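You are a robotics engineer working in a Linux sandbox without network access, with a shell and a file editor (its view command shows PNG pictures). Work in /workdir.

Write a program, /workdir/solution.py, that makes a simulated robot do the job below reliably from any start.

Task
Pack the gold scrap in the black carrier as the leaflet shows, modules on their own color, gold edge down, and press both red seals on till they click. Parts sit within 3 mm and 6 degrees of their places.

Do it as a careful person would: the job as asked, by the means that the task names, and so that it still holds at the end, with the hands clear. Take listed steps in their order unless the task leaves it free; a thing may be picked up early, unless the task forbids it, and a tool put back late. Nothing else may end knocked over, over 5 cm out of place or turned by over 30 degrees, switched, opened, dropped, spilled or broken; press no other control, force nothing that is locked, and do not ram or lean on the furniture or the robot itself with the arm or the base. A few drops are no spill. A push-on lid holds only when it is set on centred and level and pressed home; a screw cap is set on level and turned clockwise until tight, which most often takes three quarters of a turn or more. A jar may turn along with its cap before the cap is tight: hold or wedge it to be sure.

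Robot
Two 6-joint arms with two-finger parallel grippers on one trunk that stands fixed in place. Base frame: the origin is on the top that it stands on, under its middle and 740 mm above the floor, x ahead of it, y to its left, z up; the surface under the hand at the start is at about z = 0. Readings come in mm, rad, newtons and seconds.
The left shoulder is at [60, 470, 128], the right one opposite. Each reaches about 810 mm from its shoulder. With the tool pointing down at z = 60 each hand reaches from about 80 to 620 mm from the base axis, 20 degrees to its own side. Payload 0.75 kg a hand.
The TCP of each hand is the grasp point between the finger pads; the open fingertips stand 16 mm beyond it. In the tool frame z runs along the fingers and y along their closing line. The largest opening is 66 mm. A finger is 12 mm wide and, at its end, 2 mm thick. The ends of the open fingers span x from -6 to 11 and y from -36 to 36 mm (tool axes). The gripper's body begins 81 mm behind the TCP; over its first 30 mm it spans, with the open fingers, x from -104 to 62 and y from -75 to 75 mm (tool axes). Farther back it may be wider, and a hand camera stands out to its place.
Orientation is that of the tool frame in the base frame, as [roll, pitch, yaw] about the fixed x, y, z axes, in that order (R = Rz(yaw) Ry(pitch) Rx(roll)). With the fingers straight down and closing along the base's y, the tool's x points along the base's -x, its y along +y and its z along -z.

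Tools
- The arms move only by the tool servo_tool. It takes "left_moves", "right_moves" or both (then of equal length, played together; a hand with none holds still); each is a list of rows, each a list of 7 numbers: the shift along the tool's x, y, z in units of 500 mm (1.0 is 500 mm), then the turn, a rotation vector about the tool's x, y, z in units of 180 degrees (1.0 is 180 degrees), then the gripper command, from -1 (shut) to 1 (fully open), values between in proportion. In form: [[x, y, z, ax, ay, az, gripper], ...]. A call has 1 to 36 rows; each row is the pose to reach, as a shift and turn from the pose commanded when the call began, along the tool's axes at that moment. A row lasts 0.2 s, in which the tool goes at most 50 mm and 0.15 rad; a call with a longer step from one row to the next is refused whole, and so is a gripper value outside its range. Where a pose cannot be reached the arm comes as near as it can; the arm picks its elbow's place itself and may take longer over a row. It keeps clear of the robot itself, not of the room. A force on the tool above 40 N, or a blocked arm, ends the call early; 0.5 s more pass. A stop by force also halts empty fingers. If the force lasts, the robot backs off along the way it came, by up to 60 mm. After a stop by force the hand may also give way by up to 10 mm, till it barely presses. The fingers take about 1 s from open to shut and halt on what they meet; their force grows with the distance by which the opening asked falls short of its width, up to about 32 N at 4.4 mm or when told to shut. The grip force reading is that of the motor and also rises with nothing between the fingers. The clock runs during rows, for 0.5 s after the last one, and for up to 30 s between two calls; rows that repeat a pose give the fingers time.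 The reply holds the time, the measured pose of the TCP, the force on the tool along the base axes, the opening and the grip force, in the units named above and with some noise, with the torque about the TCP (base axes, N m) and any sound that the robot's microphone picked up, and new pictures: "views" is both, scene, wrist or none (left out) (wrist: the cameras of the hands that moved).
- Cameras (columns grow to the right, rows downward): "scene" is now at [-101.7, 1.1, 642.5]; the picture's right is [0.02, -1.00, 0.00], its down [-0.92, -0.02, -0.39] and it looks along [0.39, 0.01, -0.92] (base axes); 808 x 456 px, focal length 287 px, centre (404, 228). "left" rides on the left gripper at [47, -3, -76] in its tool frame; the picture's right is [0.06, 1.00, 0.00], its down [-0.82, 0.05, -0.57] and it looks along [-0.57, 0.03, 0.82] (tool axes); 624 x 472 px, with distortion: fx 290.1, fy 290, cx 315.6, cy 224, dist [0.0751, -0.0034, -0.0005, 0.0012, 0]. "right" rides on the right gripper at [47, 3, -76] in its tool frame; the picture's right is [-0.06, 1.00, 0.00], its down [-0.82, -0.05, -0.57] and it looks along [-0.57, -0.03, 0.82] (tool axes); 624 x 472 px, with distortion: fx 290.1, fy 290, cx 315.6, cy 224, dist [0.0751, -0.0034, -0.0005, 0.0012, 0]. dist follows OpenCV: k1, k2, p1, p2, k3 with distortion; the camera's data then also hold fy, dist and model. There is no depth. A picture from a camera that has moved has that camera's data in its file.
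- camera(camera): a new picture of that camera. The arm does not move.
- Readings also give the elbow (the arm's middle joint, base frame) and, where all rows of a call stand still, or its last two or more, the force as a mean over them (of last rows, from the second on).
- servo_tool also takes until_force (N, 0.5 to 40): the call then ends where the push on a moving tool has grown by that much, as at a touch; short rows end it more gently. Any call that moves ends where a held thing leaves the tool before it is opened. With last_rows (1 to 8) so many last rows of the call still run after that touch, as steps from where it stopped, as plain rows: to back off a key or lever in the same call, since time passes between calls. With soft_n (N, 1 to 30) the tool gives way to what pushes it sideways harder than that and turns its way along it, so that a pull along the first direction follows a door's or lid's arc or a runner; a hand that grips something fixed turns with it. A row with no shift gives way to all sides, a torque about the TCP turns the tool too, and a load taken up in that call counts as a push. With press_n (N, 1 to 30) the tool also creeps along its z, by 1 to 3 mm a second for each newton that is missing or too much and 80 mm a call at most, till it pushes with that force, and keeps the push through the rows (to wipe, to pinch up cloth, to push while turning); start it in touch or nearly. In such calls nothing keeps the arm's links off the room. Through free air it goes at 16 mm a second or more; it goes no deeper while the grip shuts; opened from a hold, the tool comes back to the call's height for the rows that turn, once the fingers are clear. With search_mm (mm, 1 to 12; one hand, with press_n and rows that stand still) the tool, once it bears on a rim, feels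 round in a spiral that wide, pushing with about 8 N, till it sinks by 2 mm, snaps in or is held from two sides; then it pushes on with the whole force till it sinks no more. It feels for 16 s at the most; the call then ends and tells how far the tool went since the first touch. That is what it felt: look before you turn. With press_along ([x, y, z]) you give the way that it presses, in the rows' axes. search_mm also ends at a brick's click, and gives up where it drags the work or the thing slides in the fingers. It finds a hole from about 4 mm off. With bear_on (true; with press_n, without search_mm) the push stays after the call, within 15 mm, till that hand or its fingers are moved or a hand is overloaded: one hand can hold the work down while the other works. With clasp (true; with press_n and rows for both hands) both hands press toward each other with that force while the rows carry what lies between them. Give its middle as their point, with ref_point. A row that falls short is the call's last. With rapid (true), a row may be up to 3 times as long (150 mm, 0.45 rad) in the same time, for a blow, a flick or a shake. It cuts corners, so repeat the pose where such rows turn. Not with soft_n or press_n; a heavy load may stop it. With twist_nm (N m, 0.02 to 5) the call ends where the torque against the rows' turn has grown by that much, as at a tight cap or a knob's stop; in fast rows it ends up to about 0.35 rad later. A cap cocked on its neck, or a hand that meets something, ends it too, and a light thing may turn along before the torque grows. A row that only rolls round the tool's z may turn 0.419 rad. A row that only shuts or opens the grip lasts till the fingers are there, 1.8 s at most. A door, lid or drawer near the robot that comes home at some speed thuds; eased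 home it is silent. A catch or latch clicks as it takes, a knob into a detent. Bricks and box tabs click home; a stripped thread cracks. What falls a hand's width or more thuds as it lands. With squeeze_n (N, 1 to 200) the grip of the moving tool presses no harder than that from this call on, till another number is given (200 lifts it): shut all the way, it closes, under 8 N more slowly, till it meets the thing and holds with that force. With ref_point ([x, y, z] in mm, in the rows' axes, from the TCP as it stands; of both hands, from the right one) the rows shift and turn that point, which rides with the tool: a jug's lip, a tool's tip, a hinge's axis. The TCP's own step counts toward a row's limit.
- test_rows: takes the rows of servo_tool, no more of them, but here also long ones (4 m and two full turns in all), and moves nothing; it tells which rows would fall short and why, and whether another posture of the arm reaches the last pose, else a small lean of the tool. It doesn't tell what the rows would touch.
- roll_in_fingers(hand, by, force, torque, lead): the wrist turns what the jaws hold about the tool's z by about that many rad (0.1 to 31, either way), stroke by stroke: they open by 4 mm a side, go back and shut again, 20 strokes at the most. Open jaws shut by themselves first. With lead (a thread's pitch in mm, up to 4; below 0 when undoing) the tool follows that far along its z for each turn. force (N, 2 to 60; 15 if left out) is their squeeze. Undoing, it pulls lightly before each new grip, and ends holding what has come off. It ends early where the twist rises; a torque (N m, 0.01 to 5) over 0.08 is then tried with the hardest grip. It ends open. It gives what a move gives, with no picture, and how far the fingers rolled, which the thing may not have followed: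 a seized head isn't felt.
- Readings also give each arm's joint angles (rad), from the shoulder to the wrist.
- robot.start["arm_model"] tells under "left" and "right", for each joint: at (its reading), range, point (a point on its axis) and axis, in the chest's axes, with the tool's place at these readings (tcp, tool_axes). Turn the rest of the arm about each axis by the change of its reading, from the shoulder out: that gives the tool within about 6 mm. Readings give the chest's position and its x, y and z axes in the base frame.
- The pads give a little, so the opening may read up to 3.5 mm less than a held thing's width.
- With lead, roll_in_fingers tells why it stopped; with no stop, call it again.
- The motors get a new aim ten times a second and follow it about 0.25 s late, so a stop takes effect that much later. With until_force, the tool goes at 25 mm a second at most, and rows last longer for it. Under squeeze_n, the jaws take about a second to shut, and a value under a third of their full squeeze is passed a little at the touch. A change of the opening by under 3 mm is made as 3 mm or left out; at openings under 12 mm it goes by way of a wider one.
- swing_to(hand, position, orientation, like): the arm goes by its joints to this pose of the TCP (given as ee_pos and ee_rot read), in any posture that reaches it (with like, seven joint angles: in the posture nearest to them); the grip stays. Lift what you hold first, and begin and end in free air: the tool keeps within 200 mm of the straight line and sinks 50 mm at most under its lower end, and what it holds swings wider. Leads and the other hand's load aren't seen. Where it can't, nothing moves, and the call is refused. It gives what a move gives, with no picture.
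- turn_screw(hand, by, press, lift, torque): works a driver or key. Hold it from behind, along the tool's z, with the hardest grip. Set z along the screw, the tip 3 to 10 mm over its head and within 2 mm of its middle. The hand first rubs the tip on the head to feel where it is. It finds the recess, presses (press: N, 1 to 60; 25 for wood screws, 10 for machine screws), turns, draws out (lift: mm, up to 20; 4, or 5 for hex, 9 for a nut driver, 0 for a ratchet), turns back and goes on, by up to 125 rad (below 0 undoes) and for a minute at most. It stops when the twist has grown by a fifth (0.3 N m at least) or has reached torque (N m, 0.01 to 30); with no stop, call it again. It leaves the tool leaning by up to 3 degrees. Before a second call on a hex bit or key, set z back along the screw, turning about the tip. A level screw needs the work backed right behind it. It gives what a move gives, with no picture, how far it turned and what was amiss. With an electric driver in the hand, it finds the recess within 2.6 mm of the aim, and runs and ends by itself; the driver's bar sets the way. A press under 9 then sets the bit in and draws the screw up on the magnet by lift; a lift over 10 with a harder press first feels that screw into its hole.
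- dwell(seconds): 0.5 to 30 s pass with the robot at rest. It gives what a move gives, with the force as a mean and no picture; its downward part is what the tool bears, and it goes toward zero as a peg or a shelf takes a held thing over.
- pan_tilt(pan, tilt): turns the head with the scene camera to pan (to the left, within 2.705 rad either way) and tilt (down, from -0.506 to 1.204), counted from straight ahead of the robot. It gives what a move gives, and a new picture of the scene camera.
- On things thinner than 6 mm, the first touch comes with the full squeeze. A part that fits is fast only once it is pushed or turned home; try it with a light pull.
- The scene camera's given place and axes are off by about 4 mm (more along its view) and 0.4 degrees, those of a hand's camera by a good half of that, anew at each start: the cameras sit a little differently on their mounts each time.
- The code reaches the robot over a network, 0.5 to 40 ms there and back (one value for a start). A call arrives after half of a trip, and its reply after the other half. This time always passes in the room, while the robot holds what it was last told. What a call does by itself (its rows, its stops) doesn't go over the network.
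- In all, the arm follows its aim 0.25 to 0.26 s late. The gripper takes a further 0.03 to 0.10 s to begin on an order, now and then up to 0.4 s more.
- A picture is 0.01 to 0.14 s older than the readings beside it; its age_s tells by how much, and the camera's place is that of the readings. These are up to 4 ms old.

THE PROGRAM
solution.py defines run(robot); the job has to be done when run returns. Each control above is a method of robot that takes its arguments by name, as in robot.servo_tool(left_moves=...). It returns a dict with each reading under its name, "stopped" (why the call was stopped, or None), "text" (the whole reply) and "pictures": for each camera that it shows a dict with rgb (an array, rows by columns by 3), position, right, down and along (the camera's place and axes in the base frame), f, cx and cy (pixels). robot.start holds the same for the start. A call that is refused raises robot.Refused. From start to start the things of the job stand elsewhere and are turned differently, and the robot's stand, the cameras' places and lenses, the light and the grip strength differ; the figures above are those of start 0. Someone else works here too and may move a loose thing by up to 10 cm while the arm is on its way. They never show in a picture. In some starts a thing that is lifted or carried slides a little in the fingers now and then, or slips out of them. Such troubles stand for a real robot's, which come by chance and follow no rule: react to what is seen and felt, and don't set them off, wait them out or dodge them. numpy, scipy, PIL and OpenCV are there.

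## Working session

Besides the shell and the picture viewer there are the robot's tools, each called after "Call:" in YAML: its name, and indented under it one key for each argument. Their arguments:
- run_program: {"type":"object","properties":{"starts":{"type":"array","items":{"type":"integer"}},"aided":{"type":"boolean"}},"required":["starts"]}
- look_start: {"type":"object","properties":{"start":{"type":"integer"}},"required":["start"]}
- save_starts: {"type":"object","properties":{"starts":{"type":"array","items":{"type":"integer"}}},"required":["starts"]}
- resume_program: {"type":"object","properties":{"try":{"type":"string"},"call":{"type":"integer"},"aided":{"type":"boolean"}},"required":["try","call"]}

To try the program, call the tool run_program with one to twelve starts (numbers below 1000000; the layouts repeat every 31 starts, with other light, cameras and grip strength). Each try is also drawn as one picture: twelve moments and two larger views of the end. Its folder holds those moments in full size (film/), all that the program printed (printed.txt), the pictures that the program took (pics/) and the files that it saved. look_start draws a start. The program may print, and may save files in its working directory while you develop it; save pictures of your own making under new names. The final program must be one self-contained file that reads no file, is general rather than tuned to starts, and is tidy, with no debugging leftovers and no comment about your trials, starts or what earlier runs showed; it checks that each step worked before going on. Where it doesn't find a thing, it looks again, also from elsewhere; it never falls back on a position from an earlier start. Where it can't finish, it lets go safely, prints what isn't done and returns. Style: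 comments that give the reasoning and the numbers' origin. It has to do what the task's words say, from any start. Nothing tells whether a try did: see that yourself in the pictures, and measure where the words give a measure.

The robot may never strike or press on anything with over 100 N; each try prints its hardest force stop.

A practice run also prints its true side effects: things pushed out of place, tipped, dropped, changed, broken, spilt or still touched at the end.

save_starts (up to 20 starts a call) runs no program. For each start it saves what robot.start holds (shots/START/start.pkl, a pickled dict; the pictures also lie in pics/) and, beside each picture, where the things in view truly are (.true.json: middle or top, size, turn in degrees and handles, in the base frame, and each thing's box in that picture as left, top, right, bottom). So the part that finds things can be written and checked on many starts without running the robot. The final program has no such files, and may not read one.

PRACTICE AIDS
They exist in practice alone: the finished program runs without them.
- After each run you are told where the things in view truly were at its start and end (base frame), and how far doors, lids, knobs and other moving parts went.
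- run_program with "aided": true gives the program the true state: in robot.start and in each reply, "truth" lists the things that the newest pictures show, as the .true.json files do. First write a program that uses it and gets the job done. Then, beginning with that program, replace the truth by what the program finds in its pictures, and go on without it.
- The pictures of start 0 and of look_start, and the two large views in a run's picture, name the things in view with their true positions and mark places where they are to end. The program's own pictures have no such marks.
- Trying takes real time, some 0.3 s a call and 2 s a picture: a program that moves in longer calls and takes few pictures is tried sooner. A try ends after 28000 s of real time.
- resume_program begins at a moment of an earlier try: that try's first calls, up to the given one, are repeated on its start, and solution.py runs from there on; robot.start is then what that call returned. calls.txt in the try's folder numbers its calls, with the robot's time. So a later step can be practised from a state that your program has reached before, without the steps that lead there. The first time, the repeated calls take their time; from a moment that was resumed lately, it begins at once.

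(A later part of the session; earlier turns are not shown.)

```bash
cd /workdir && cat src/s5_cell.py
```

```text
# ----------------------------------------------------------------------------
# The work cell: what is where, and how to move among it
# ----------------------------------------------------------------------------
HEAD_ERROR = np.array([4, 4, 6, 0.008, 0.008, 0.008])       # 4 mm and 0.4 degrees, as specified
HEAD_TILT = 1.15                                            # shows the table from the trunk to its far edge
STANDING = np.array([2, 2, 0.2, 0.008, 0.008, 0.02])         # a module can lean in its slot


class Cell:
    def __init__(self, robot):
        self.robot, self.kalman = robot, Filter()
        self.arms = [Arm(robot.start, self.call, self.kalman, side) for side in ("left", "right")]
        self.head_error = self.kalman.add(HEAD_ERROR)
        self.view_errors = [self.kalman.add(PLAY) for _ in range(5)]    # of the pictures of one hunt
        self.things, self.carrier, self.rack, self.clicked = [], None, None, False
        stand = Shape()
        for half, top in ((54, 45), (40, 110), (32, 700)):      # the trunk: foot, joint and post
            stand.box(0, 0, half, half, 0, top)
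        for arm in self.arms:
            stand.box(*arm.shoulder[:2], 100, 100, 0, 25)
            for halves in ((92, 40), (70, 70), (40, 92)):       # the robot keeps a hand up to 100 mm off a shoulder
                stand.box(*arm.shoulder[:2], *halves, 0, 200)
        self.fixtures = [(EYE, stand.boxes)]

    def call(self, control, **arguments):
        """Use one of the robot's controls.  Both arms are read each time: an idle one creeps by millimetres."""
        try:
            reply = getattr(self.robot, control)(**arguments)
        except self.robot.Refused as refusal:
            raise Trouble(f"the robot refuses: {refusal}") from refusal
        for arm in self.arms:
            arm.read(reply)
        for sound in re.findall("snap|click|pop", " ".join(re.findall("heard.*", reply["text"]))):
            self.clicked = sound != "pop"       # a seal pops as it is pulled off
        return reply

    def other(self, arm):
        return self.arms[arm is self.arms[0]]

    def all(self, kind):
        return [t for t in self.things if t.kind == kind]

    def obstacles(self, without=(), beside=None):
        """Everything that is not in a hand; beside an arm, the other arm and its load as well."""
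        placed = [(t.world(), t.shape.boxes) for t in self.things if t not in without
                  and (beside is None or t is not beside.held) and (t is self.carrier or not t.lost)]
        if beside is None:
            return Obstacles(self.fixtures + placed)
        other = self.other(beside)
        return Obstacles(self.fixtures + placed, other.balls(other.q, gripper_balls(other.width)))

    # -- moving ---------------------------------------------------------------
    def make_room(self, arm, T):
        """Send the other arm away if it is idle and stands near where this one is to work."""
        other = self.other(arm)
        if not other.held and ball_clearance(arm.work_space(T), other.balls(other.q, gripper_balls(OPEN))) < 15:
            self.park(other)

    def way(self, arm, T):
        """The plainest way to T that keeps clear of everything: (mm to spare, joint path)."""
        gripper = gripper_balls(max(arm.width, arm.opening))
        if arm.held:
            load = apply(arm.held.local(), arm.held.shape.surface(arm.held.shape.extent / 14 + 3))
            gripper = np.vstack([gripper, np.c_[load, np.zeros(len(load))]])
        obstacles, start, goal = self.obstacles(beside=arm), arm.world(), arm.joints(T)

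        def clearance(q):
            return obstacles.clearance(arm.balls(q, gripper))

        # Things may have been moved since they were seen, so a long way is at least as high as any of them.
        levels = (0 if norm(gap(T, start)[:3]) < 80 else 125, 170, 240)
        fold, stretch = np.array([0, -0.3, 0.2, 0, 0.1, 0]), np.array([0, 0.4, -0.7, 0, 0.3, 0])
        random, best = np.random.default_rng(0), (-np.inf, None)
        detours = list(itertools.product(levels, [0.5], (0 * fold, fold, stretch, 2 * fold, 2 * stretch)))
        detours += [(random.choice(levels), random.uniform(0, 1, 6), size * random.normal(size=6))
                    for size in np.linspace(0.1, 0.6, 250)]     # each joint moves early or late, and swerves
        for level, share, swerve in detours:
            a, b = (np.clip(arm.joints(raised(P, max(0, level - P[2, 3]))), JOINT_MIN, JOINT_MAX) for P in (start, T))
            path = [arm.q, a, np.clip(a + share * (b - a) + swerve, JOINT_MIN, JOINT_MAX), b, goal]
            if best[1] and (forward(arm.shoulder, path[2])[2, 3] < level - 40 or strain(path[2]) == np.inf):
                continue
            steps = np.vstack([np.linspace(p, q, int(abs(q - p).max() / 0.03) + 2) for p, q in zip(path, path[1:])])
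            # Near either end the way need only be as free as that end is.
            ends = [(q, clearance(q)) for q in (arm.q, goal)] + [(q, max(3, clearance(q))) for q in (a, b)]
            need = np.minimum(18, np.min([free - 2 + 80 * norm(steps - q) for q, free in ends], 0))
            spare = np.inf
            for i in random.permutation(len(steps)):
                spare = min(spare, clearance(steps[i]) - need[i])
                if spare <= best[0]:
                    break
            if spare > best[0]:
                best = (spare, [q for p, q in zip(path, path[1:]) if norm(q - p) > 1e-3])
            if spare >= 0:
                break
        return best

    def travel(self, arm, T, yielding=False):
        other = self.other(arm)
        spare, path = self.way(arm, T)
        if spare < 0 and not (yielding or other.parked or other.held and other.world()[2, 3] < 150):
            with contextlib.suppress(Trouble):
                self.park(other, yielding=True)
            spare, path = self.way(arm, T)
        if spare < -12:
            raise Trouble(f"the {arm.side} arm has no free way")
        arm.follow(path + path[-1:] * 2)        # the last two rows let the arm come to rest

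    def park(self, arm, yielding=False):
        if not arm.parked:
            self.travel(arm, arm.park_pose(), yielding)
            arm.swing(arm.park_pose())      # an absolute pose, so the aim is known exactly again
            arm.parked = True

    # -- looking --------------------------------------------------------------
    def look(self, arm):
        picture = self.robot.camera(camera=arm.side)["pictures"][arm.side]
        arm.locate(camera_pose(picture) @ inv(arm.mount))
        view = View(picture, lambda x=None: arm.world(x) @ arm.camera_mount(x),
                    np.r_[arm.unknowns(), arm.mount_error], [self.other(arm)])
        if not arm.calibrated and arm.width > OPEN - 1:
            fit = Fit(self.kalman, view, arm.fingers, [])
            if fit.share > 0.6:
                self.kalman.accept(fit)
        view.mask_fingers(arm.camera_mount(), max(arm.width, 0))
        return view

    def overview(self, pan=0.0):
        """A picture from the head, with the hands out of the way."""
        for arm in self.arms:
            self.park(arm)
        picture = self.call("pan_tilt", pan=pan, tilt=HEAD_TILT)["pictures"]["scene"]
        given = camera_pose(picture)
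        return View(picture, lambda x=None: given @ nudged(EYE, (self.kalman.x if x is None else x)[self.head_error]),
                    self.head_error)

    def viewpoint(self, point, distances, arms, cost, busy=None):
        """The cheapest (arm, pose) with the point in sight above the fingers; None if there is none."""
        options, gripper = [], gripper_balls(OPEN)
        obstacles, screens = self.obstacles(), self.obstacles(without=[arm.held for arm in self.arms])
        for arm, distance in itertools.product(arms, distances):
            sight = shift(0.3 * distance - 47, 0, 76 - 0.95 * distance)     # 17 degrees off the tool's axis
            for heading, lean in itertools.product(np.arange(0, 360, 20) * DEG, np.array([0, 15, 30, 45]) * DEG):
                T = shift(*point) @ turn(2, heading) @ DOWN @ turn(1, -lean) @ sight
                q = arm.joints(T)
                options.append((strain(q) + 0.3 * norm(q - arm.q) + arm.parked + cost(T @ arm.mount), arm, T))
        for _, arm, T in sorted((o for o in options if o[0] < np.inf), key=lambda option: option[0]):
            balls, ray = arm.balls(arm.joints(T), gripper), np.linspace(apply(T, arm.mount[:3, 3]), point, 30)[:-8]
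            if (obstacles.clearance(balls) >= 15 and screens.clearance(np.c_[ray, np.zeros(22)]) > 0
                    and (busy is None or ball_clearance(balls, busy) >= 20)):
                return arm, T
        return None

    def look_at(self, point, distance, arms=None, unlike=(), slant=0.0):
        """A picture of the point from about slant off the upright, and well away from these earlier camera poses."""
        def cost(camera):
            ray = unit(camera[:3, 3] - point)
            apart = np.array([norm(unit(P[:3, 3] - point) - ray) for P in unlike])
            if (apart < 0.35).any() or any(norm(rotvec(inv(P) @ camera)) < 0.7 for P in unlike):
                return np.inf
            return 2 * abs(np.arccos(ray[2]) - slant) + 4 * slant * np.exp(-2 * apart ** 2).sum()

        found = self.viewpoint(point, [distance], arms or [arm for arm in self.arms if not arm.held], cost)
        if not found:
            raise Trouble("no hand camera can get a view of the place")
        arm, T = found
        if not self.other(arm).held:
            self.park(self.other(arm))
        arm.opening = OPEN
        self.travel(arm, T)
        return self.look(arm)

    def track(self, view, thing, doubt=PUSHED, enough=0.5, guess=None):
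        """Refine a thing that may have moved by doubt: whether it was seen, or None if it is out of sight."""
        fit = Fit(self.kalman, view, thing, self.things)
        seen = fit.share > min(enough, 0.45)    # shadows swallow edges, and chance does not put them where expected
        if fit.share < 0.9 and doubt is not None:
            loosened, moved = self.refit(view, thing, doubt, guess)
            if moved.evidence > fit.evidence + 0.15 * abs(fit.evidence) + 0.4 and moved.share > enough:
                self.kalman.P, fit, seen = loosened.P, moved, True
        if seen:
            self.kalman.accept(fit)
        return None if fit.expected < 12 else seen

    def refit(self, view, thing, doubt, guess):
        """The filter and the fit on the assumption that the thing has moved by about doubt."""
        loosened, aliases = Filter(self.kalman), []
        loosened.loosen(thing.block, doubt)
        if thing.kind in MODULES:
            facing = abs(unit(view.world()[:3, 3] - thing.centre()) @ thing.world()[:3, 1]) > 0.5
            if facing or not isinstance(thing.parent, Arm):     # edge on, the fingers hide a held one's end
                loosened.loosen(thing.block, np.r_[12 * thing.local()[:3, 0], 0, 0, 0][None])
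            if facing:      # the row of packages also fits when it is shifted by one or two
                aliases = [shift(k * PITCH) for k in (-2, -1, 1, 2)]
        fits = [Fit(loosened, view, thing, self.things, guess)]
        T = view.world() @ fits[0].relative(fits[0].x)
        fits += [Fit(loosened, view, thing, self.things, T @ alias) for alias in aliases]
        return loosened, max(fits, key=lambda fit: fit.evidence - fit.surprise / 10)

    def known(self, besides):
        return [t for t in self.things if besides not in (t, t.parent) and not t.lost]

    def candidates(self, view, thing):
        """Rough poses at which the thing may stand upright in a picture from the head."""
        shape, height = thing.shape, PEDESTAL_TOP * (thing.kind in CHIP_HALF)
        if thing in self.things and shape.extent > 100:     # moved by 10 cm at most
            yield align(view, shape, flattened(thing.world()), 125, 45)[1]
        reach, tried = max(8, 0.55 * shape.blob), []
        for seed in seeds(view, shape, height + shape.anchor[2], self.known(thing)):
            if len(tried) < 8 and all(norm(seed - earlier) > 0.7 * reach for earlier in tried):
                tried.append(seed)
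                yield align(view, shape, shift(*(seed - shape.anchor)), reach, shape.period / 2)[1]

    def detect(self, view, thing, enough=0.55):
        """Seek an upright thing of this kind that is not yet accounted for, and place the thing there."""
        others = self.known(thing)
        alike = twins(thing, others)
        taken = Obstacles(self.fixtures + [(t.world(), t.shape.boxes) for t in others])
        best, before, eye = (enough, None), (thing.base, thing.parent), view.world()[:3, 3]
        doubt = LEVEL if thing.kind in CHIP_HALF else RESTING
        for T in self.candidates(view.without(bodies(alike)), thing):
            trial = Filter(self.kalman)
            trial.forget(thing.block, doubt)
            thing.base, thing.parent = T, None
            fit = Fit(trial, view, thing, self.things)
            centre, X = thing.centre(fit.x), fit.relative(fit.x)
            twin = any(norm(np.cross(t.centre() - eye, unit(centre - eye))) < t.shape.boxes[0, 3:5].min() + 6
                       for t in alike)
            load = [(X @ t.local(), t.shape.boxes) for t in self.things if t.parent is thing]
            whole = len(view.outline(thing.shape, X, load, masked=False)[0])
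            merit = min(fit.share, fit.hits / (0.6 * whole + 3))        # most of it must show
            if merit > best[0] and not twin and taken.clearance(np.array([[*centre[:2], max(centre[2], 1), 0]])) > 0.5:
                best = (merit, T)
            if best[0] > 0.85:
                break
        thing.base, thing.parent = before
        if best[1] is None:
            return False
        thing.put(best[1], doubt)
        self.kalman.accept(Fit(self.kalman, view, thing, self.things))
        return True

    def seen_from_head(self, thing, near):
        return any(self.detect(self.overview(pan), thing) for pan in (0, 0.35 * np.sign(near[1] + 1e-6)))

    def views_round(self, spot, distance):
        """Pictures of spot(), from above and then from all sides, which stay valid when the arm moves on."""
        cameras = []
        for block in self.view_errors:
            view = self.look_at(spot(), distance, unlike=cameras, slant=0.7 * bool(cameras))
            if self.carrier and not self.carrier.lost:      # it tells where the camera really is
                self.track(view, self.carrier, PUSHED, 0.6)
            cameras.append(view.world())
            self.kalman.forget(block, PLAY)
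            view.world = lambda x=None, T=cameras[-1], i=block: nudged(T, (self.kalman.x if x is None else x)[i])
            view.unknowns, view.hands = block, []
            yield view

    def hunt(self, thing, spot, hopeful):
        """Seek the thing round a spot; unless hopeful, only if the first picture shows some of its colour there."""
        middle = spot = np.r_[spot[:2], max(15, thing.shape.core[:, 2].mean())]
        hunt, last = Hunt(thing, self.known(thing), middle, thing in self.things), thing.world()
        with contextlib.suppress(Trouble):      # some spots are out of the cameras' reach
            for count, view in enumerate(self.views_round(lambda: spot, 210 + thing.shape.extent / 2), 1):
                hunt.add(view)
                densest = hunt.densest()
                if densest is None and count == 1 and not hopeful:
                    break
                if densest is not None and thing.kind != "lid":     # the carrier is as black as the lid's handle
                    spot = densest
                if count >= 3 and hunt.conclude(self.kalman, last):
                    # At the edge of the pictures or of the grid, a thing is easily taken the wrong way round.
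                    return norm((thing.centre() - middle)[:2]) < 100 or self.hunt(thing, thing.centre(), True)
        return False

    def spots(self, thing, near):
        """(spot, hopeful): where it was last, then where the head suspects it, then outward over the whole table."""
        if thing.kind == "lid" and self.seen_from_head(thing, near):
            yield thing.centre(), True
        if thing in self.things:
            yield near, True
        known = self.known(thing)
        suspects = seeds(self.overview().without(bodies(twins(thing, known))), thing.shape, 18, known)[:12]
        yield from zip(sorted(suspects, key=lambda spot: norm((spot - near)[:2]) > 250), (True, False, False, False))
        grid = [np.array([x, y, 0.0]) for x in (110, 310, 510) for y in range(-500, 501, 200)]
        yield from ((spot, False) for spot in sorted(grid, key=lambda spot: norm(spot - near)))

    def racked(self, view):
        """(kind, rough pose) of each module that stands in the rack and is not accounted for."""
        for y in RACK_Y:
            T = self.rack.world() @ shift(0, y, RACK_FLOOR)
            if all(norm(t.world()[:3, 3] - T[:3, 3]) > 12 for t in self.things if t.kind in MODULES and not t.lost):
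                score, T, kind = max(((*align(view, SHAPES[kind], T, 8, 3), kind) for kind in MODULES),
                                     key=lambda option: option[0])
                if score > 0.25:        # between its neighbours, little but its rim shows
                    yield kind, T @ shift(-(inv(self.rack.world()) @ T)[0, 3])      # it stands in the rack's middle

    def seen_in_rack(self, thing, spot):
        """A module that slips out over the rack can drop back into a slot."""
        if thing.kind not in MODULES or norm((spot - self.rack.centre())[:2]) > 120:
            return False
        view, last = self.look_at(self.rack.centre(), 220), thing.world()
        for kind, T in self.racked(view):
            thing.put(T, STANDING)
            if kind == thing.kind and self.track(view, thing, STANDING, 0.25):
                return True
        thing.put(last, ASKEW)
        return False

    def find(self, thing, near):
        """Find a thing anew.  The carrier can only slide, and the head sees it well enough."""
        if not (self.seen_from_head(thing, near) if thing.kind == "carrier" else
                any(self.hunt(thing, spot, hopeful) or self.seen_in_rack(thing, spot)
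                    for spot, hopeful in self.spots(thing, near))):
            raise Trouble(f"the {thing.kind} is nowhere to be seen")
        thing.lost = False
        if thing not in self.things:
            self.things.append(thing)

    # -- the first survey -----------------------------------------------------
    def survey_table(self):
        view, missing = self.overview(), []
        counts = {"carrier": 1, "leaflet": 1, "rack": 1, "lid": 1, "bar": 1, "seal": 2, "large chip": 2}
        for kind, count in counts.items():
            for _ in range(count - len(self.all(kind))):
                thing = Thing(self.kalman, kind, EYE)
                found = self.detect(view, thing, 0.45)
                (self.things if found else missing).append(thing)
        for thing in missing:
            if thing.kind != "leaflet":
                self.find(thing, TABLE_MIDDLE)
            elif self.seen_from_head(thing, TABLE_MIDDLE):      # it matters only as an obstacle
                self.things.append(thing)
        self.carrier, self.rack = self.all("carrier")[0], self.all("rack")[0]

    def calibrate(self, arm):
        """Two views of the carrier tell most of what this arm's readings are off by."""
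        seen = []
        for radius in (60, 20, 20, 20):
            view = self.look_at(self.carrier.world()[:3, 3], 300, [arm], seen)
            guess = align(view, self.carrier.shape, self.carrier.world(), radius, 10)[1]
            if self.track(view, self.carrier, PUSHED, 0.7, guess):
                seen.append(view.world())
            else:
                self.find(self.carrier, self.carrier.world()[:3, 3])
            if len(seen) == 2:
                arm.calibrated = True
                return
        raise Trouble(f"the {arm.side} camera does not see the carrier")

    def survey_rack(self):
        rack, seen = self.rack, []
        for _ in range(3):
            view = self.look_at(rack.world()[:3, 3], 220, unlike=seen)
            seen.append(view.world())
            self.track(view, rack, PUSHED, 0.3)
            for kind, T in self.racked(view):
                module = Thing(self.kalman, kind, T, STANDING)
                if self.track(view, module, STANDING, 0.25):
                    self.things.append(module)
            if all(len(self.all(kind)) == 3 for kind in MODULES):
                break
        for kind in MODULES:    # one that is not in the rack is looked for when its turn comes
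            for _ in range(3 - len(self.all(kind))):
                self.things.append(Thing(self.kalman, kind, rack.world()))
                self.things[-1].lost = True
        self.things.remove(rack)
        self.fixtures.append((rack.world(), rack.shape.boxes))

    def survey_chips(self):
        """The head sees the small chips poorly, but they wait among the large ones."""
        for chip in self.all("large chip"):
            self.track(self.look_at(chip.centre(), 200), chip)
        while len(self.all("small chip")) < 2:
            self.find(Thing(self.kalman, "small chip", EYE), np.mean([t.centre() for t in self.all("large chip")], 0))
        for kind in CHIP_HALF:      # the foam blocks stay when the chips have left
            self.fixtures += [(shift(*t.world()[:2, 3]), np.array([[0, 0, 2, 40, 45, 2], [0, 0, 8, 11, 11, 7.5]]))
                              for t in self.all(kind)]
```

```bash
cd /workdir && cat src/s6_plan.py
```

```text
# ----------------------------------------------------------------------------
# Choosing arms and grasps
# ----------------------------------------------------------------------------
HOVER = 60.0                        # this far above a grasp or a seat, a load clears the carrier's posts
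LEANS = np.arange(-50, 51, 10) * DEG       # the steepest serve only to turn a fallen thing over


class Grasp:
    """A pinch: the tool's pose in the thing's frame, and the opening before and after."""

    def __init__(self, tips, facing, lean, width, opening, cost=0.0, places=True):
        # Leaning lowers one corner of the 10 mm wide tips, so they are raised by as much.
        self.T = shift(*tips) @ facing @ shift(z=-5 * abs(np.sin(lean))) @ turn(1, lean) @ shift(*-TIP)
        self.width, self.opening, self.cost = width, opening, cost + (lean / (25 * DEG)) ** 2
        self.places = places and abs(lean) < 45 * DEG       # whether the thing can be seated from this grasp
        self.on_rim = width < 5     # a module then shows its own hand's camera too little to be tracked


def side_grasps(places_x, depths, height):
    """For a long thing that has fallen on its side: across its height, to be passed to the other hand."""
    return [Grasp((x, side * depth, height / 2), turn(0, side * np.pi / 2) @ turn(2, half) @ DOWN, lean,
                  height, height + play, depths[0] - depth + 12 - play, places=False)
            for x, depth, side, half, lean, play
            in itertools.product(places_x, depths, (-1, 1), (0, np.pi), LEANS[1::2], (12, 7))]


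@functools.lru_cache(None)
def grasps(kind):
    quarters, over = [turn(2, k * np.pi / 2) @ DOWN for k in range(4)], turn(0, np.pi)
    if kind in MODULES:
        # On the bare strip under the top edge, and off the middle: there the fingers miss the
        # posts, and the camera can see the near end.  Neighbours stand 20 mm apart.
        return [Grasp((x, 0, MODULE_HEIGHT - 11), facing, lean, 3.0, 16, (abs(x) - 32) / 30, x * facing[0, 0] > 0)
                for x, facing, lean in itertools.product((-54, -44, -32, 32, 44, 54), quarters[::2], LEANS[1:-1])
                ] + side_grasps((-55, -30, 0, 30, 55), (3, 1, -1), MODULE_HEIGHT)
    if kind in CHIP_HALF:           # as deep as whatever the chip lies on allows; from below if it is upside down
        width = 2 * CHIP_HALF[kind]
        return [Grasp((0, 0, z), side @ facing, lean, width, width + play, cost + 11 - play, side is EYE)
                for z, side, cost in ((1.2, EYE, 0), (3.5, EYE, 3.5), (6.5, over, 0))
                for facing, lean, play in itertools.product(quarters, LEANS, (11, 6))]
    if kind == "seal":
        return [Grasp((0, 0, z), side @ turn(2, k * np.pi / 8) @ DOWN, lean, 2 * SEAL_RADIUS, 32, 0, side is EYE)
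                for z, side in ((7.5, EYE), (9.5, over)) for k in range(16) for lean in LEANS]
    if kind == "bar":               # it is the same upside down
        return ([Grasp((x, 0, 4), facing, lean, 15.8, 34, abs(x) / 8) for x in (0, -40, 40) for facing in quarters[::2]
                 for lean in LEANS] + side_grasps((-50, 50), (4,), BAR_HEIGHT))
    return [Grasp((0, 0, LID_TOP + 3), facing, lean, 18, 34) for facing in quarters[::2] for lean in LEANS]


def turned_copies(kind, T):
    """All the poses in which a thing looks the same as in T."""
    count = min(16, 360 // SHAPES[kind].period)
    return [T @ turn(2, 2 * np.pi * k / count) for k in range(count)]


def reach_cost(arm, T):
    return max(strain(arm.joints(T)), strain(arm.joints(raised(T, HOVER))))


def cheapest(options, extra, patience=20000):
    """The best of (cost, ...) options once a slow extra cost is added; None if all are infinite."""
    best = (np.inf, None)
    for option in sorted(options, key=lambda option: option[0])[:patience]:
        if option[0] >= best[0]:
            break
        cost = option[0] + extra(*option[1:])
        if cost < best[0]:
            best = (cost, *option[1:])
    return best if best[0] < np.inf else None


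class Planner:
    """Ways to bring one thing from where it is to one of its goals."""

    def __init__(self, cell, thing):
        self.cell, self.thing, self.grasps = cell, thing, grasps(thing.kind)
        self.obstacles, self.surface = cell.obstacles(without=[thing]), thing.shape.surface(20)
        self.holds = [(0, arm, arm.grasp) for arm in cell.arms if arm.held is thing] or self.stances(thing.world())

    def crowding(self, arm, T, grasp):
        """What it costs that the hand comes close to other things as it holds the thing in pose T.

        The models err on the safe side, so a slight overlap is a last resort rather than ruled out.
        """
        q = arm.joints(T @ grasp.T)
        wide, shut = (self.obstacles.clearance(arm.balls(q, gripper_balls(w))) for w in (grasp.opening, grasp.width))
        overlap = max(0.3 - wide, -shut)
        return np.inf if overlap > 3 else 3 * max(0, 1 - wide / 6) ** 2 + (overlap > 0) * (25 + 5 * overlap)

    def distrust(self, arm, T):
        """What has failed is apt to fail again, and so is anything within some 40 mm and 35 degrees of it."""
        return sum(5 * np.exp(-((gap(T, P) / np.repeat([40, 0.6], 3)) ** 2).sum())
                   for other, P in self.thing.shunned if other is arm)

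    def risk(self, arm, T, grasp):
        return self.crowding(arm, T, grasp) + self.distrust(arm, T @ grasp.T)

    def stances(self, T):
        """(cost, arm, grasp) for each way to get at the thing in pose T, from no more than 60 degrees aside."""
        options = [(reach_cost(arm, T @ g.T) + g.cost + 0.3 * arm.parked, arm, g)
                   for g in self.grasps if (T @ g.T)[2, 2] < -0.5 for arm in self.cell.arms]
        options = [(cost + self.risk(arm, T, g), arm, g) for cost, arm, g in options if cost < np.inf]
        return [option for option in options if option[0] < np.inf]

    def direct(self, holds, goals):
        """(cost, arm, grasp, goal): the arm that picks the thing up also sets it down."""
        options = [(cost + reach_cost(arm, goal @ g.T), arm, g, goal)
                   for cost, arm, g in holds if g.places for goal in goals]
        return cheapest(options, lambda arm, g, goal: self.risk(arm, goal, g))

    def free_spots(self, apart):
        """Places on the table, so far apart, with room round the thing; those easiest for both arms first."""
        outline = self.thing.shape.surface(10)
        outline = np.c_[outline[:, :2], np.full(len(outline), 30), np.full(len(outline), 28)]
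        low = outline - (0, 0, 27, 28)
        spots = [shift(x, y) @ turn(2, a) for x in range(100, 460, 20) for y in range(-500, 501, 20)
                 for a in (0, np.pi / 2)]
        spots = [T for T in spots if self.obstacles.clearance(moved_balls(T, outline)) > 0
                 and self.obstacles.clearance(moved_balls(T, low * (1.5, 1.5, 1, 1))) > 2]
        chosen = []
        for T in sorted(spots, key=lambda T: max(norm(T[:3, 3] - arm.shoulder) for arm in self.cell.arms)):
            if all(norm(T[:3, 3] - P[:3, 3]) > apart or T[0, 0] != P[0, 0] and self.thing.shape.period > 90
                   for P in chosen):
                chosen.append(T)
        return chosen

    def relay(self, goals):
        """(cost, arm, grasp, spot): set it down on a free spot from which either arm can go on."""
        options = []
        for spot in self.free_spots(25)[:30]:
            first = self.direct(self.holds, turned_copies(self.thing.kind, spot))
            second = first and self.direct(self.stances(spot), goals)
            if second:
                options.append((first[0] + second[0], *first[1:]))
            if len(options) == 6:
                break
        return min(options, key=lambda option: option[0], default=None)

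    def laid(self, grasp, lean):
        """(cost, pose) of the thing on the table under a tool that leans so: upright and low is best."""
        middle = self.thing.shape.boxes[0, :3]
        T = pose((DOWN @ turn(1, lean) @ inv(grasp.T))[:3, :3])
        T = shift(*-apply(T, middle)) @ T
        T = raised(T, -apply(T, self.surface)[:, 2].min())
        return 20 * np.arccos(np.clip(T[2, 2], -1, 1)) + apply(T, middle)[2] / 3, T

    def resting(self):
        """(cost, arm, grasp, pose): onto a free spot, so that leaning the tool now and next time sets it upright."""
        # A long thing must lie along its spot; the others may face any way.
        headings = np.arange(0, 360, 180 if self.thing.shape.period > 90 else 30) * DEG
        spots = [spot @ turn(2, heading) for spot in self.free_spots(70)[:12] for heading in headings]

        @functools.lru_cache(None)
        def promise(grasp):
            return min(self.laid(grasp, lean)[0] for lean in LEANS)

        def placings(cost, arm, grasp, T):
            options = [(cost + reach_cost(arm, spot @ T @ grasp.T), arm, grasp, spot @ T) for spot in spots]
            options = [(cost + self.crowding(arm, P, grasp), arm, grasp, P) for cost, *_, P in options if cost < np.inf]
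            return [option for option in options if option[0] < np.inf]

        def onward(_arm, _grasp, T):
            return min((cost + promise(g) for cost, _, g in self.stances(T)), default=200)

        ways = [(cost + extra, arm, grasp, T) for cost, arm, grasp in self.holds
                for extra, T in (self.laid(grasp, lean) for lean in LEANS)]
        ways = (placings(*way) for way in sorted(ways, key=lambda way: way[0])[:200])
        options = sum(itertools.islice(filter(None, ways), 4), [])
        sample = np.random.default_rng(0).permutation(len(options))[:60]       # looking ahead is slow
        return cheapest([options[i] for i in sample], onward)

    def handover(self, goals):
        """(cost, giver, grasp, meeting pose, taker's grasp): pass the thing from hand to hand."""
        takes = [take for goal in goals for take in self.stances(goal) if take[2].places]
        # A taker that does not reach the goal can at least pass it back into a good grasp.
        takes += [(15 + g.cost, arm, g) for arm in self.cell.arms for g in self.grasps if g.places]

        @functools.lru_cache(None)
        def hand(grasp):
            return moved_balls(grasp.T, gripper_balls(grasp.opening))

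        options = [(a + b, giver, give, take) for a, giver, give in sorted(self.holds, key=lambda hold: hold[0])[:80]
                   for b, taker, take in takes if taker is not giver and ball_clearance(hand(give), hand(take)) >= 14]
        best = cheapest(options, lambda *option: (self.meeting(*option) or [np.inf])[0], 500)
        return best and (*best[:3], self.meeting(*best[1:])[1], best[3])

    @functools.lru_cache(None)
    def meeting(self, giver, give, take):
        """(cost, pose of the thing) at which both hands can hold it at ease, low over the table."""
        taker, options = self.cell.other(giver), []
        up = -unit(give.T[:3, 2] + take.T[:3, 2])
        level = pose(Rotation.align_vectors([[0, 0, 1]], [up])[0].as_matrix())
        for x, y, heading in itertools.product((190, 250, 310), (-60, 0, 60), np.arange(0, 360, 20) * DEG):
            T = shift(x, y, 85) @ turn(2, heading) @ level
            postures = giver.joints(raised(T @ give.T, 30)), taker.joints(raised(T @ take.T, 50))
            options.append((sum(map(strain, postures)), T))

        def extra(T):
            a, b = (arm.balls(arm.joints(T @ g.T), gripper_balls(g.opening))
                    for arm, g in ((giver, give), (taker, take)))
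            return 0 if min(ball_clearance(a, b), self.obstacles.clearance(np.vstack([a, b]))) >= 14 else np.inf
        return cheapest(options, extra)
```

```bash
cd /workdir && sed -n 1,260p src/s7_job.py
```

```text
# ----------------------------------------------------------------------------
# The job
# ----------------------------------------------------------------------------
# The leaflet's steps: what goes where, in the carrier's frame.
STEPS = ([(MODULES[i // 3], shift(x, 0, FLOOR) @ turn(2, np.pi / 2)) for i, x in enumerate(SLOT_X)]
         + [(kind, shift(PAD_X[kind], y, PAD_TOP)) for kind in PAD_X for y in (-PAD_Y, PAD_Y)]
         + [("bar", shift(BAR_X, 0, FLOOR + MODULE_HEIGHT)), ("lid", shift(z=FLOOR))]
         + [("seal", shift(x, 0, SEAL_SEAT)) for x in (-STUD_X, STUD_X)])
# How far above its seat each kind first meets the carrier.
ENTRY = {"green module": SLOT_TOP - FLOOR, "blue module": SLOT_TOP - FLOOR,
         "large chip": GUIDE_TOP - PAD_TOP, "small chip": GUIDE_TOP - PAD_TOP,
         "bar": POST_TOP - FLOOR - MODULE_HEIGHT, "lid": STUD_TOP - FLOOR, "seal": STUD_TOP - SEAL_SEAT}
# Below this height a part is in its guides, and drops the rest of the way when it is let go.
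GUIDED = {kind: (0.75 if kind in MODULES else 0.4 if kind in CHIP_HALF else 0.6) * height
          for kind, height in ENTRY.items()}
# A part counts as down when no corner seems higher than this: the cameras tell heights to 1 or 2 mm,
# and a part that has missed its seat rests at its ENTRY.
DOWN_BY = {"green module": 8, "blue module": 8, "large chip": 2.7, "small chip": 2.7, "bar": 3.5, "lid": 8, "seal": 6.5}
# A load's pose in the tool frame: the pads fix all but sliding and pivoting between them.
IN_GRIP = np.array([1.5, 0.3, 1.5, 0.006, 0.03, 0.004])
SLID = np.array([4, 0.2, 4, 0.004, 0.02, 0.004])
JOSTLED = np.array([1.5, 1.5, 0, 0, 0, 0.01])               # the carrier is loose and yields to any push
LET_GO = np.array([1.5, 1.5, 2, 0.04, 0.04, 0.03])
SEAL_FORCES = range(8, 37, 4)       # seals take 5 to about 25 N, and the joints' friction swallows some
TRIES = 12


def footprint(thing):
    x, y, z, half_x, half_y, half_z = thing.shape.boxes[0]
    if thing.kind == "seal":
        half_x = half_y = 0
    return np.c_[rectangle(x, y, half_x, half_y), np.full(4, z - half_z)]


def slid(load):
    """The doubt in a load's pose once it has touched something.  A round seal pivots most easily."""
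    axis = EYE[1, :3] * (0.35 if load.kind == "seal" else 0.1)
    return np.vstack([np.diag(SLID), np.r_[np.cross(axis, load.local()[:3, 3] - TIP), axis]])


def outlook(T, away):
    """The pose, HOVER away from the grasp T, for a first look.

    Tipped toward its camera, the hand would look over the thing; so it draws back until the thing
    lies at most 25 mm toward the camera from the fingertips, some 28 degrees off the picture's middle.
    """
    side = T[:3, 0] - away * (T[:3, 0] @ away)
    excess = max(0, -HOVER * (T[:3, 0] @ away) - 25)
    return shift(*(HOVER * away + excess * side / (side @ side))) @ T


class Packer:
    def __init__(self, robot):
        self.cell = Cell(robot)
        self.kalman, self.watchers, self.steps = self.cell.kalman, [], list(STEPS)
        self.setbacks = 0       # troubles since the last pick

    # -- exact positioning ----------------------------------------------------
    def home_in(self, arm, target, points, tolerance, observe, away=UP):
        """Approach again and again until these tool points are within tolerance of their place."""
        def miss():
            off = apply(arm.world(), points) - apply(target(), points)
            along = off @ away
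            return max(norm(off - np.outer(along, away)).max() / tolerance, abs(along).max() / 2.5)

        first = shift(*(7 * away)) @ target()       # the first may miss by 6 mm any way
        arm.approach(first, away)
        arm.learn(first, 1.0)
        observe()
        short = []
        for attempt in range(14):
            arm.approach(target(), away)
            arm.learn(target(), 0.6 if attempt < 2 else 0.4)
            off = gap(arm.world(), target())[:3]
            short.append(off @ away > 4)        # twice what it scatters by
            if attempt and (norm(off) > 10 or all(short[-2:])):
                break                   # something is in the way
            allowed = 1 + max(0, attempt - 3) / 8
            if miss() < allowed:        # the readings alone show when to go round again
                observe()
                if miss() < 1.2 * allowed:
                    return
        raise Trouble(f"the {arm.side} hand does not settle where it should")

    def sight(self, arm, thing):
        """See the thing where it is expected.  One in the other hand is there for sure, however poorly it shows."""
        held = isinstance(thing.parent, Arm)
        doubt = slid(thing) if held else STANDING if thing.kind in MODULES else PUSHED
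        if not self.cell.track(self.cell.look(arm), thing, doubt, 0.3 if thing.kind in MODULES else 0.5) and not held:
            thing.lost = True
            raise Trouble(f"the {thing.kind} is not where it was")

    def check_grip(self, arm):
        thing = arm.held
        if arm.width < max(1.2, arm.grasp.width - 5):               # the pads give by up to 3.5 mm
            thing.put(thing.world(), ASKEW)
            thing.lost, arm.held = True, None
            raise Trouble(f"the {thing.kind} has slipped out")

    def check_load(self, arm, view):
        """See how the load sits in the fingers now."""
        self.check_grip(arm)
        self.kalman.loosen(arm.held.block, slid(arm.held) / 20)
        self.cell.track(view, arm.held, slid(arm.held), 0.35)
        arm.grasp.T = inv(arm.held.local())

    def check_own_load(self, arm):
        self.check_grip(arm)
        if not arm.grasp.on_rim:
            self.check_load(arm, self.cell.look(arm))

    # -- taking and leaving ---------------------------------------------------
    def take(self, arm, thing, grasp, away):
        """From a first look at a distance to closed fingers."""
        def target(height):
            return shift(*(height * away)) @ thing.world() @ grasp.T

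        arm.opening = OPEN
        thing.shunned.append((arm, target(0)))
        self.cell.make_room(arm, target(0))
        self.cell.travel(arm, outlook(target(0), away))
        self.sight(arm, thing)
        arm.grip(grasp.opening)
        tips = TIP + np.array([[0, -1, 0], [0, 1, 0]]) * grasp.opening / 2
        self.home_in(arm, lambda: target(6), tips, 1.8, lambda: None, away)
        # A module that lies flat is caught only by fingertips that slide along its support.
        arm.follow(arm.glide(target(6), target(-2 if thing.kind in MODULES and not grasp.on_rim else 0)))
        arm.grip(0)
        if not max(1.2, grasp.width - 5) < arm.width < grasp.width + 1.5:
            arm.grip(grasp.opening)
            arm.back_off(away, HOVER)
            thing.lost = thing.parent is None
            raise Trouble(f"the fingers missed the {thing.kind}")
        # Closing centres the thing and squares it to the pads; the rest stays as it was.
        in_hand = gap(inv(arm.world()) @ thing.world(), inv(grasp.T))
        thing.put(nudged(inv(grasp.T), in_hand * [1, 0, 1, 0, 1, 0]), IN_GRIP, arm)
        arm.held, arm.grasp = thing, copy.copy(grasp)
        thing.shunned.pop()

    def pick(self, arm, thing, grasp):
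        closing = (thing.world() @ grasp.T)[:3, 1]
        self.take(arm, thing, grasp, unit(UP - closing * closing[2]))   # as upright as the pads' gap allows
        self.setbacks = 0
        arm.back_off(UP, HOVER)
        self.check_own_load(arm)

    def release(self, arm):
        arm.press_down(0)               # stop pressing first, or the hand would jump as it opens
        thing, T = arm.held, arm.held.world()
        arm.grip(arm.grasp.opening)
        arm.held = None
        thing.put(T, LET_GO)
        arm.back_off(UP, HOVER)
        arm.grip(OPEN)

    def set_down(self, arm, spot):
        """Leave the load on a free spot of the table."""
        thing = arm.held
        self.cell.make_room(arm, spot @ inv(thing.local()))
        self.cell.travel(arm, raised(spot @ inv(thing.local()), HOVER))
        self.check_own_load(arm)
        T = spot @ inv(thing.local())
        self.home_in(arm, lambda: raised(T, 6), apply(thing.local(), footprint(thing)), 3, lambda: None)
        arm.follow(arm.glide(raised(T, 6), raised(T, -1)))
        self.release(arm)
        thing.put(spot, RESTING)
        self.sight(arm, thing)

    def lay_down(self, arm):
        """Leave the load, if there is one, on the table, however it may lie then."""
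        thing = arm.held
        plan = thing and Planner(self.cell, thing).resting()
        if plan:
            self.set_down(arm, plan[3])
            thing.lost = True

    def hand_over(self, giver, meeting, grasp):
        thing, taker, given = giver.held, self.cell.other(giver), giver.grasp
        self.cell.park(taker)
        self.cell.travel(giver, meeting @ inv(thing.local()))
        self.check_own_load(giver)
        self.take(taker, thing, grasp, -(thing.world() @ grasp.T)[:3, 2])
        giver.held = None
        giver.grip(given.opening)
        giver.back_off(-giver.world()[:3, 2], HOVER)
        giver.opening = OPEN
        self.cell.park(giver)
        self.check_own_load(taker)

    # -- seating --------------------------------------------------------------
    def post_watcher(self, arm, goal):
        """Bring the other hand's camera to where it sees the load at its goal from the side."""
        thing, other = arm.held, self.cell.other(arm)
        points = apply(goal, thing.shape.boxes[-2:, :3] if thing.kind == "lid" else thing.shape.boxes[:1, :3])
        self.watchers = []
        if thing.kind in (*CHIP_HALF, "seal"):      # their own hand's camera sees these best
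            return
        for point in sorted(points, key=lambda point: norm(point - other.shoulder)):      # the lid: one of its tabs
            def cost(camera):
                ray = camera[:3, 3] - point
                facing = abs(unit(ray) @ goal[:3, 1]) if thing.kind in MODULES else 1
                return norm(ray) / 100 + 6 * (1 - facing) if facing > 0.55 else np.inf

            found = self.cell.viewpoint(point, (220, 270, 320, 370), [other], cost,
                                        arm.work_space(goal @ inv(thing.local())))
            if found and self.cell.way(*found)[0] >= 0:
                other.opening = OPEN
                self.cell.travel(*found)
                self.watchers = [other]
                return

    def watch_carrier(self, eyes):
        """Pictures from these hands, in which the carrier must be where it was."""
        views = [self.cell.look(eye) for eye in eyes]
        if self.steps[0][0] in CHIP_HALF:
            # From close over a pad, little shows but the carrier's end, and a shadow can pass for that.
            for view, chip in itertools.product(views, self.cell.things):
                if chip.packed and chip.kind in CHIP_HALF:
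                    self.cell.track(view, chip, None)
        seen = [self.cell.track(view, self.cell.carrier, PUSHED, 0.6) for view in views]
        if False in seen and True not in seen:
            self.cell.carrier.lost = True
            raise Trouble("the carrier is not where it was")
        return views

    def observe(self, arm):
        """Refine the carrier and the arm's load with both cameras."""
        eyes = self.watchers + [arm]
        self.check_grip(arm)
        for eye, view in zip(eyes, self.watch_carrier(eyes)):
            if eye is not arm or not arm.grasp.on_rim:
                self.check_load(arm, view)

    def misfit(self, thing, seat):
        """How far each corner of the thing is from its place."""
        return apply(thing.world(), footprint(thing)) - apply(self.cell.carrier.world() @ seat, footprint(thing))

    def way_in(self, arm, seat):
        """The load's poses, in the carrier's frame, from just above its seat to a light push on it."""
        depth = ENTRY[arm.held.kind]
        if arm.held.kind not in MODULES:
            halt = [3] * (arm.held.kind == "seal")      # a seal that has missed its stud bears no push
            return [raised(seat, height) for height in [depth + 4] + halt + [-1]]
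        # The slot's end walls have no lead-in and leave about 1 mm of play.  So the module dips by
        # 4 degrees, its lower corner goes in 2 mm short of the wall, and a slant brings that corner
        # against the wall before the other one, 9 mm higher, goes in.  Levelling it swings the wrist
        # and makes the hand stray by 3 mm, so that waits until both corners are between the walls.
        end = np.sign(arm.grasp.T[0, 3])
        dipped = shift(end * MODULE_HALF) @ turn(1, end * 4 * DEG) @ shift(-end * MODULE_HALF)
        slant = [seat @ shift(end * along, 0, depth - sunk) @ dipped for along, sunk in ((-4, -4), (2.3, 10), (2, 15))]
        return slant + [raised(seat, -4)]

    def lower(self, arm, seat):
        """Bring the load down into its seat.

        The hand scatters by about 1 mm, as much as the seats' play, and its joints' slack swallows any
        small correction.  So a load that lands on a rim is lifted and brought down anew.
        """
        thing, carrier, way = arm.held, self.cell.carrier, self.way_in(arm, seat)
```

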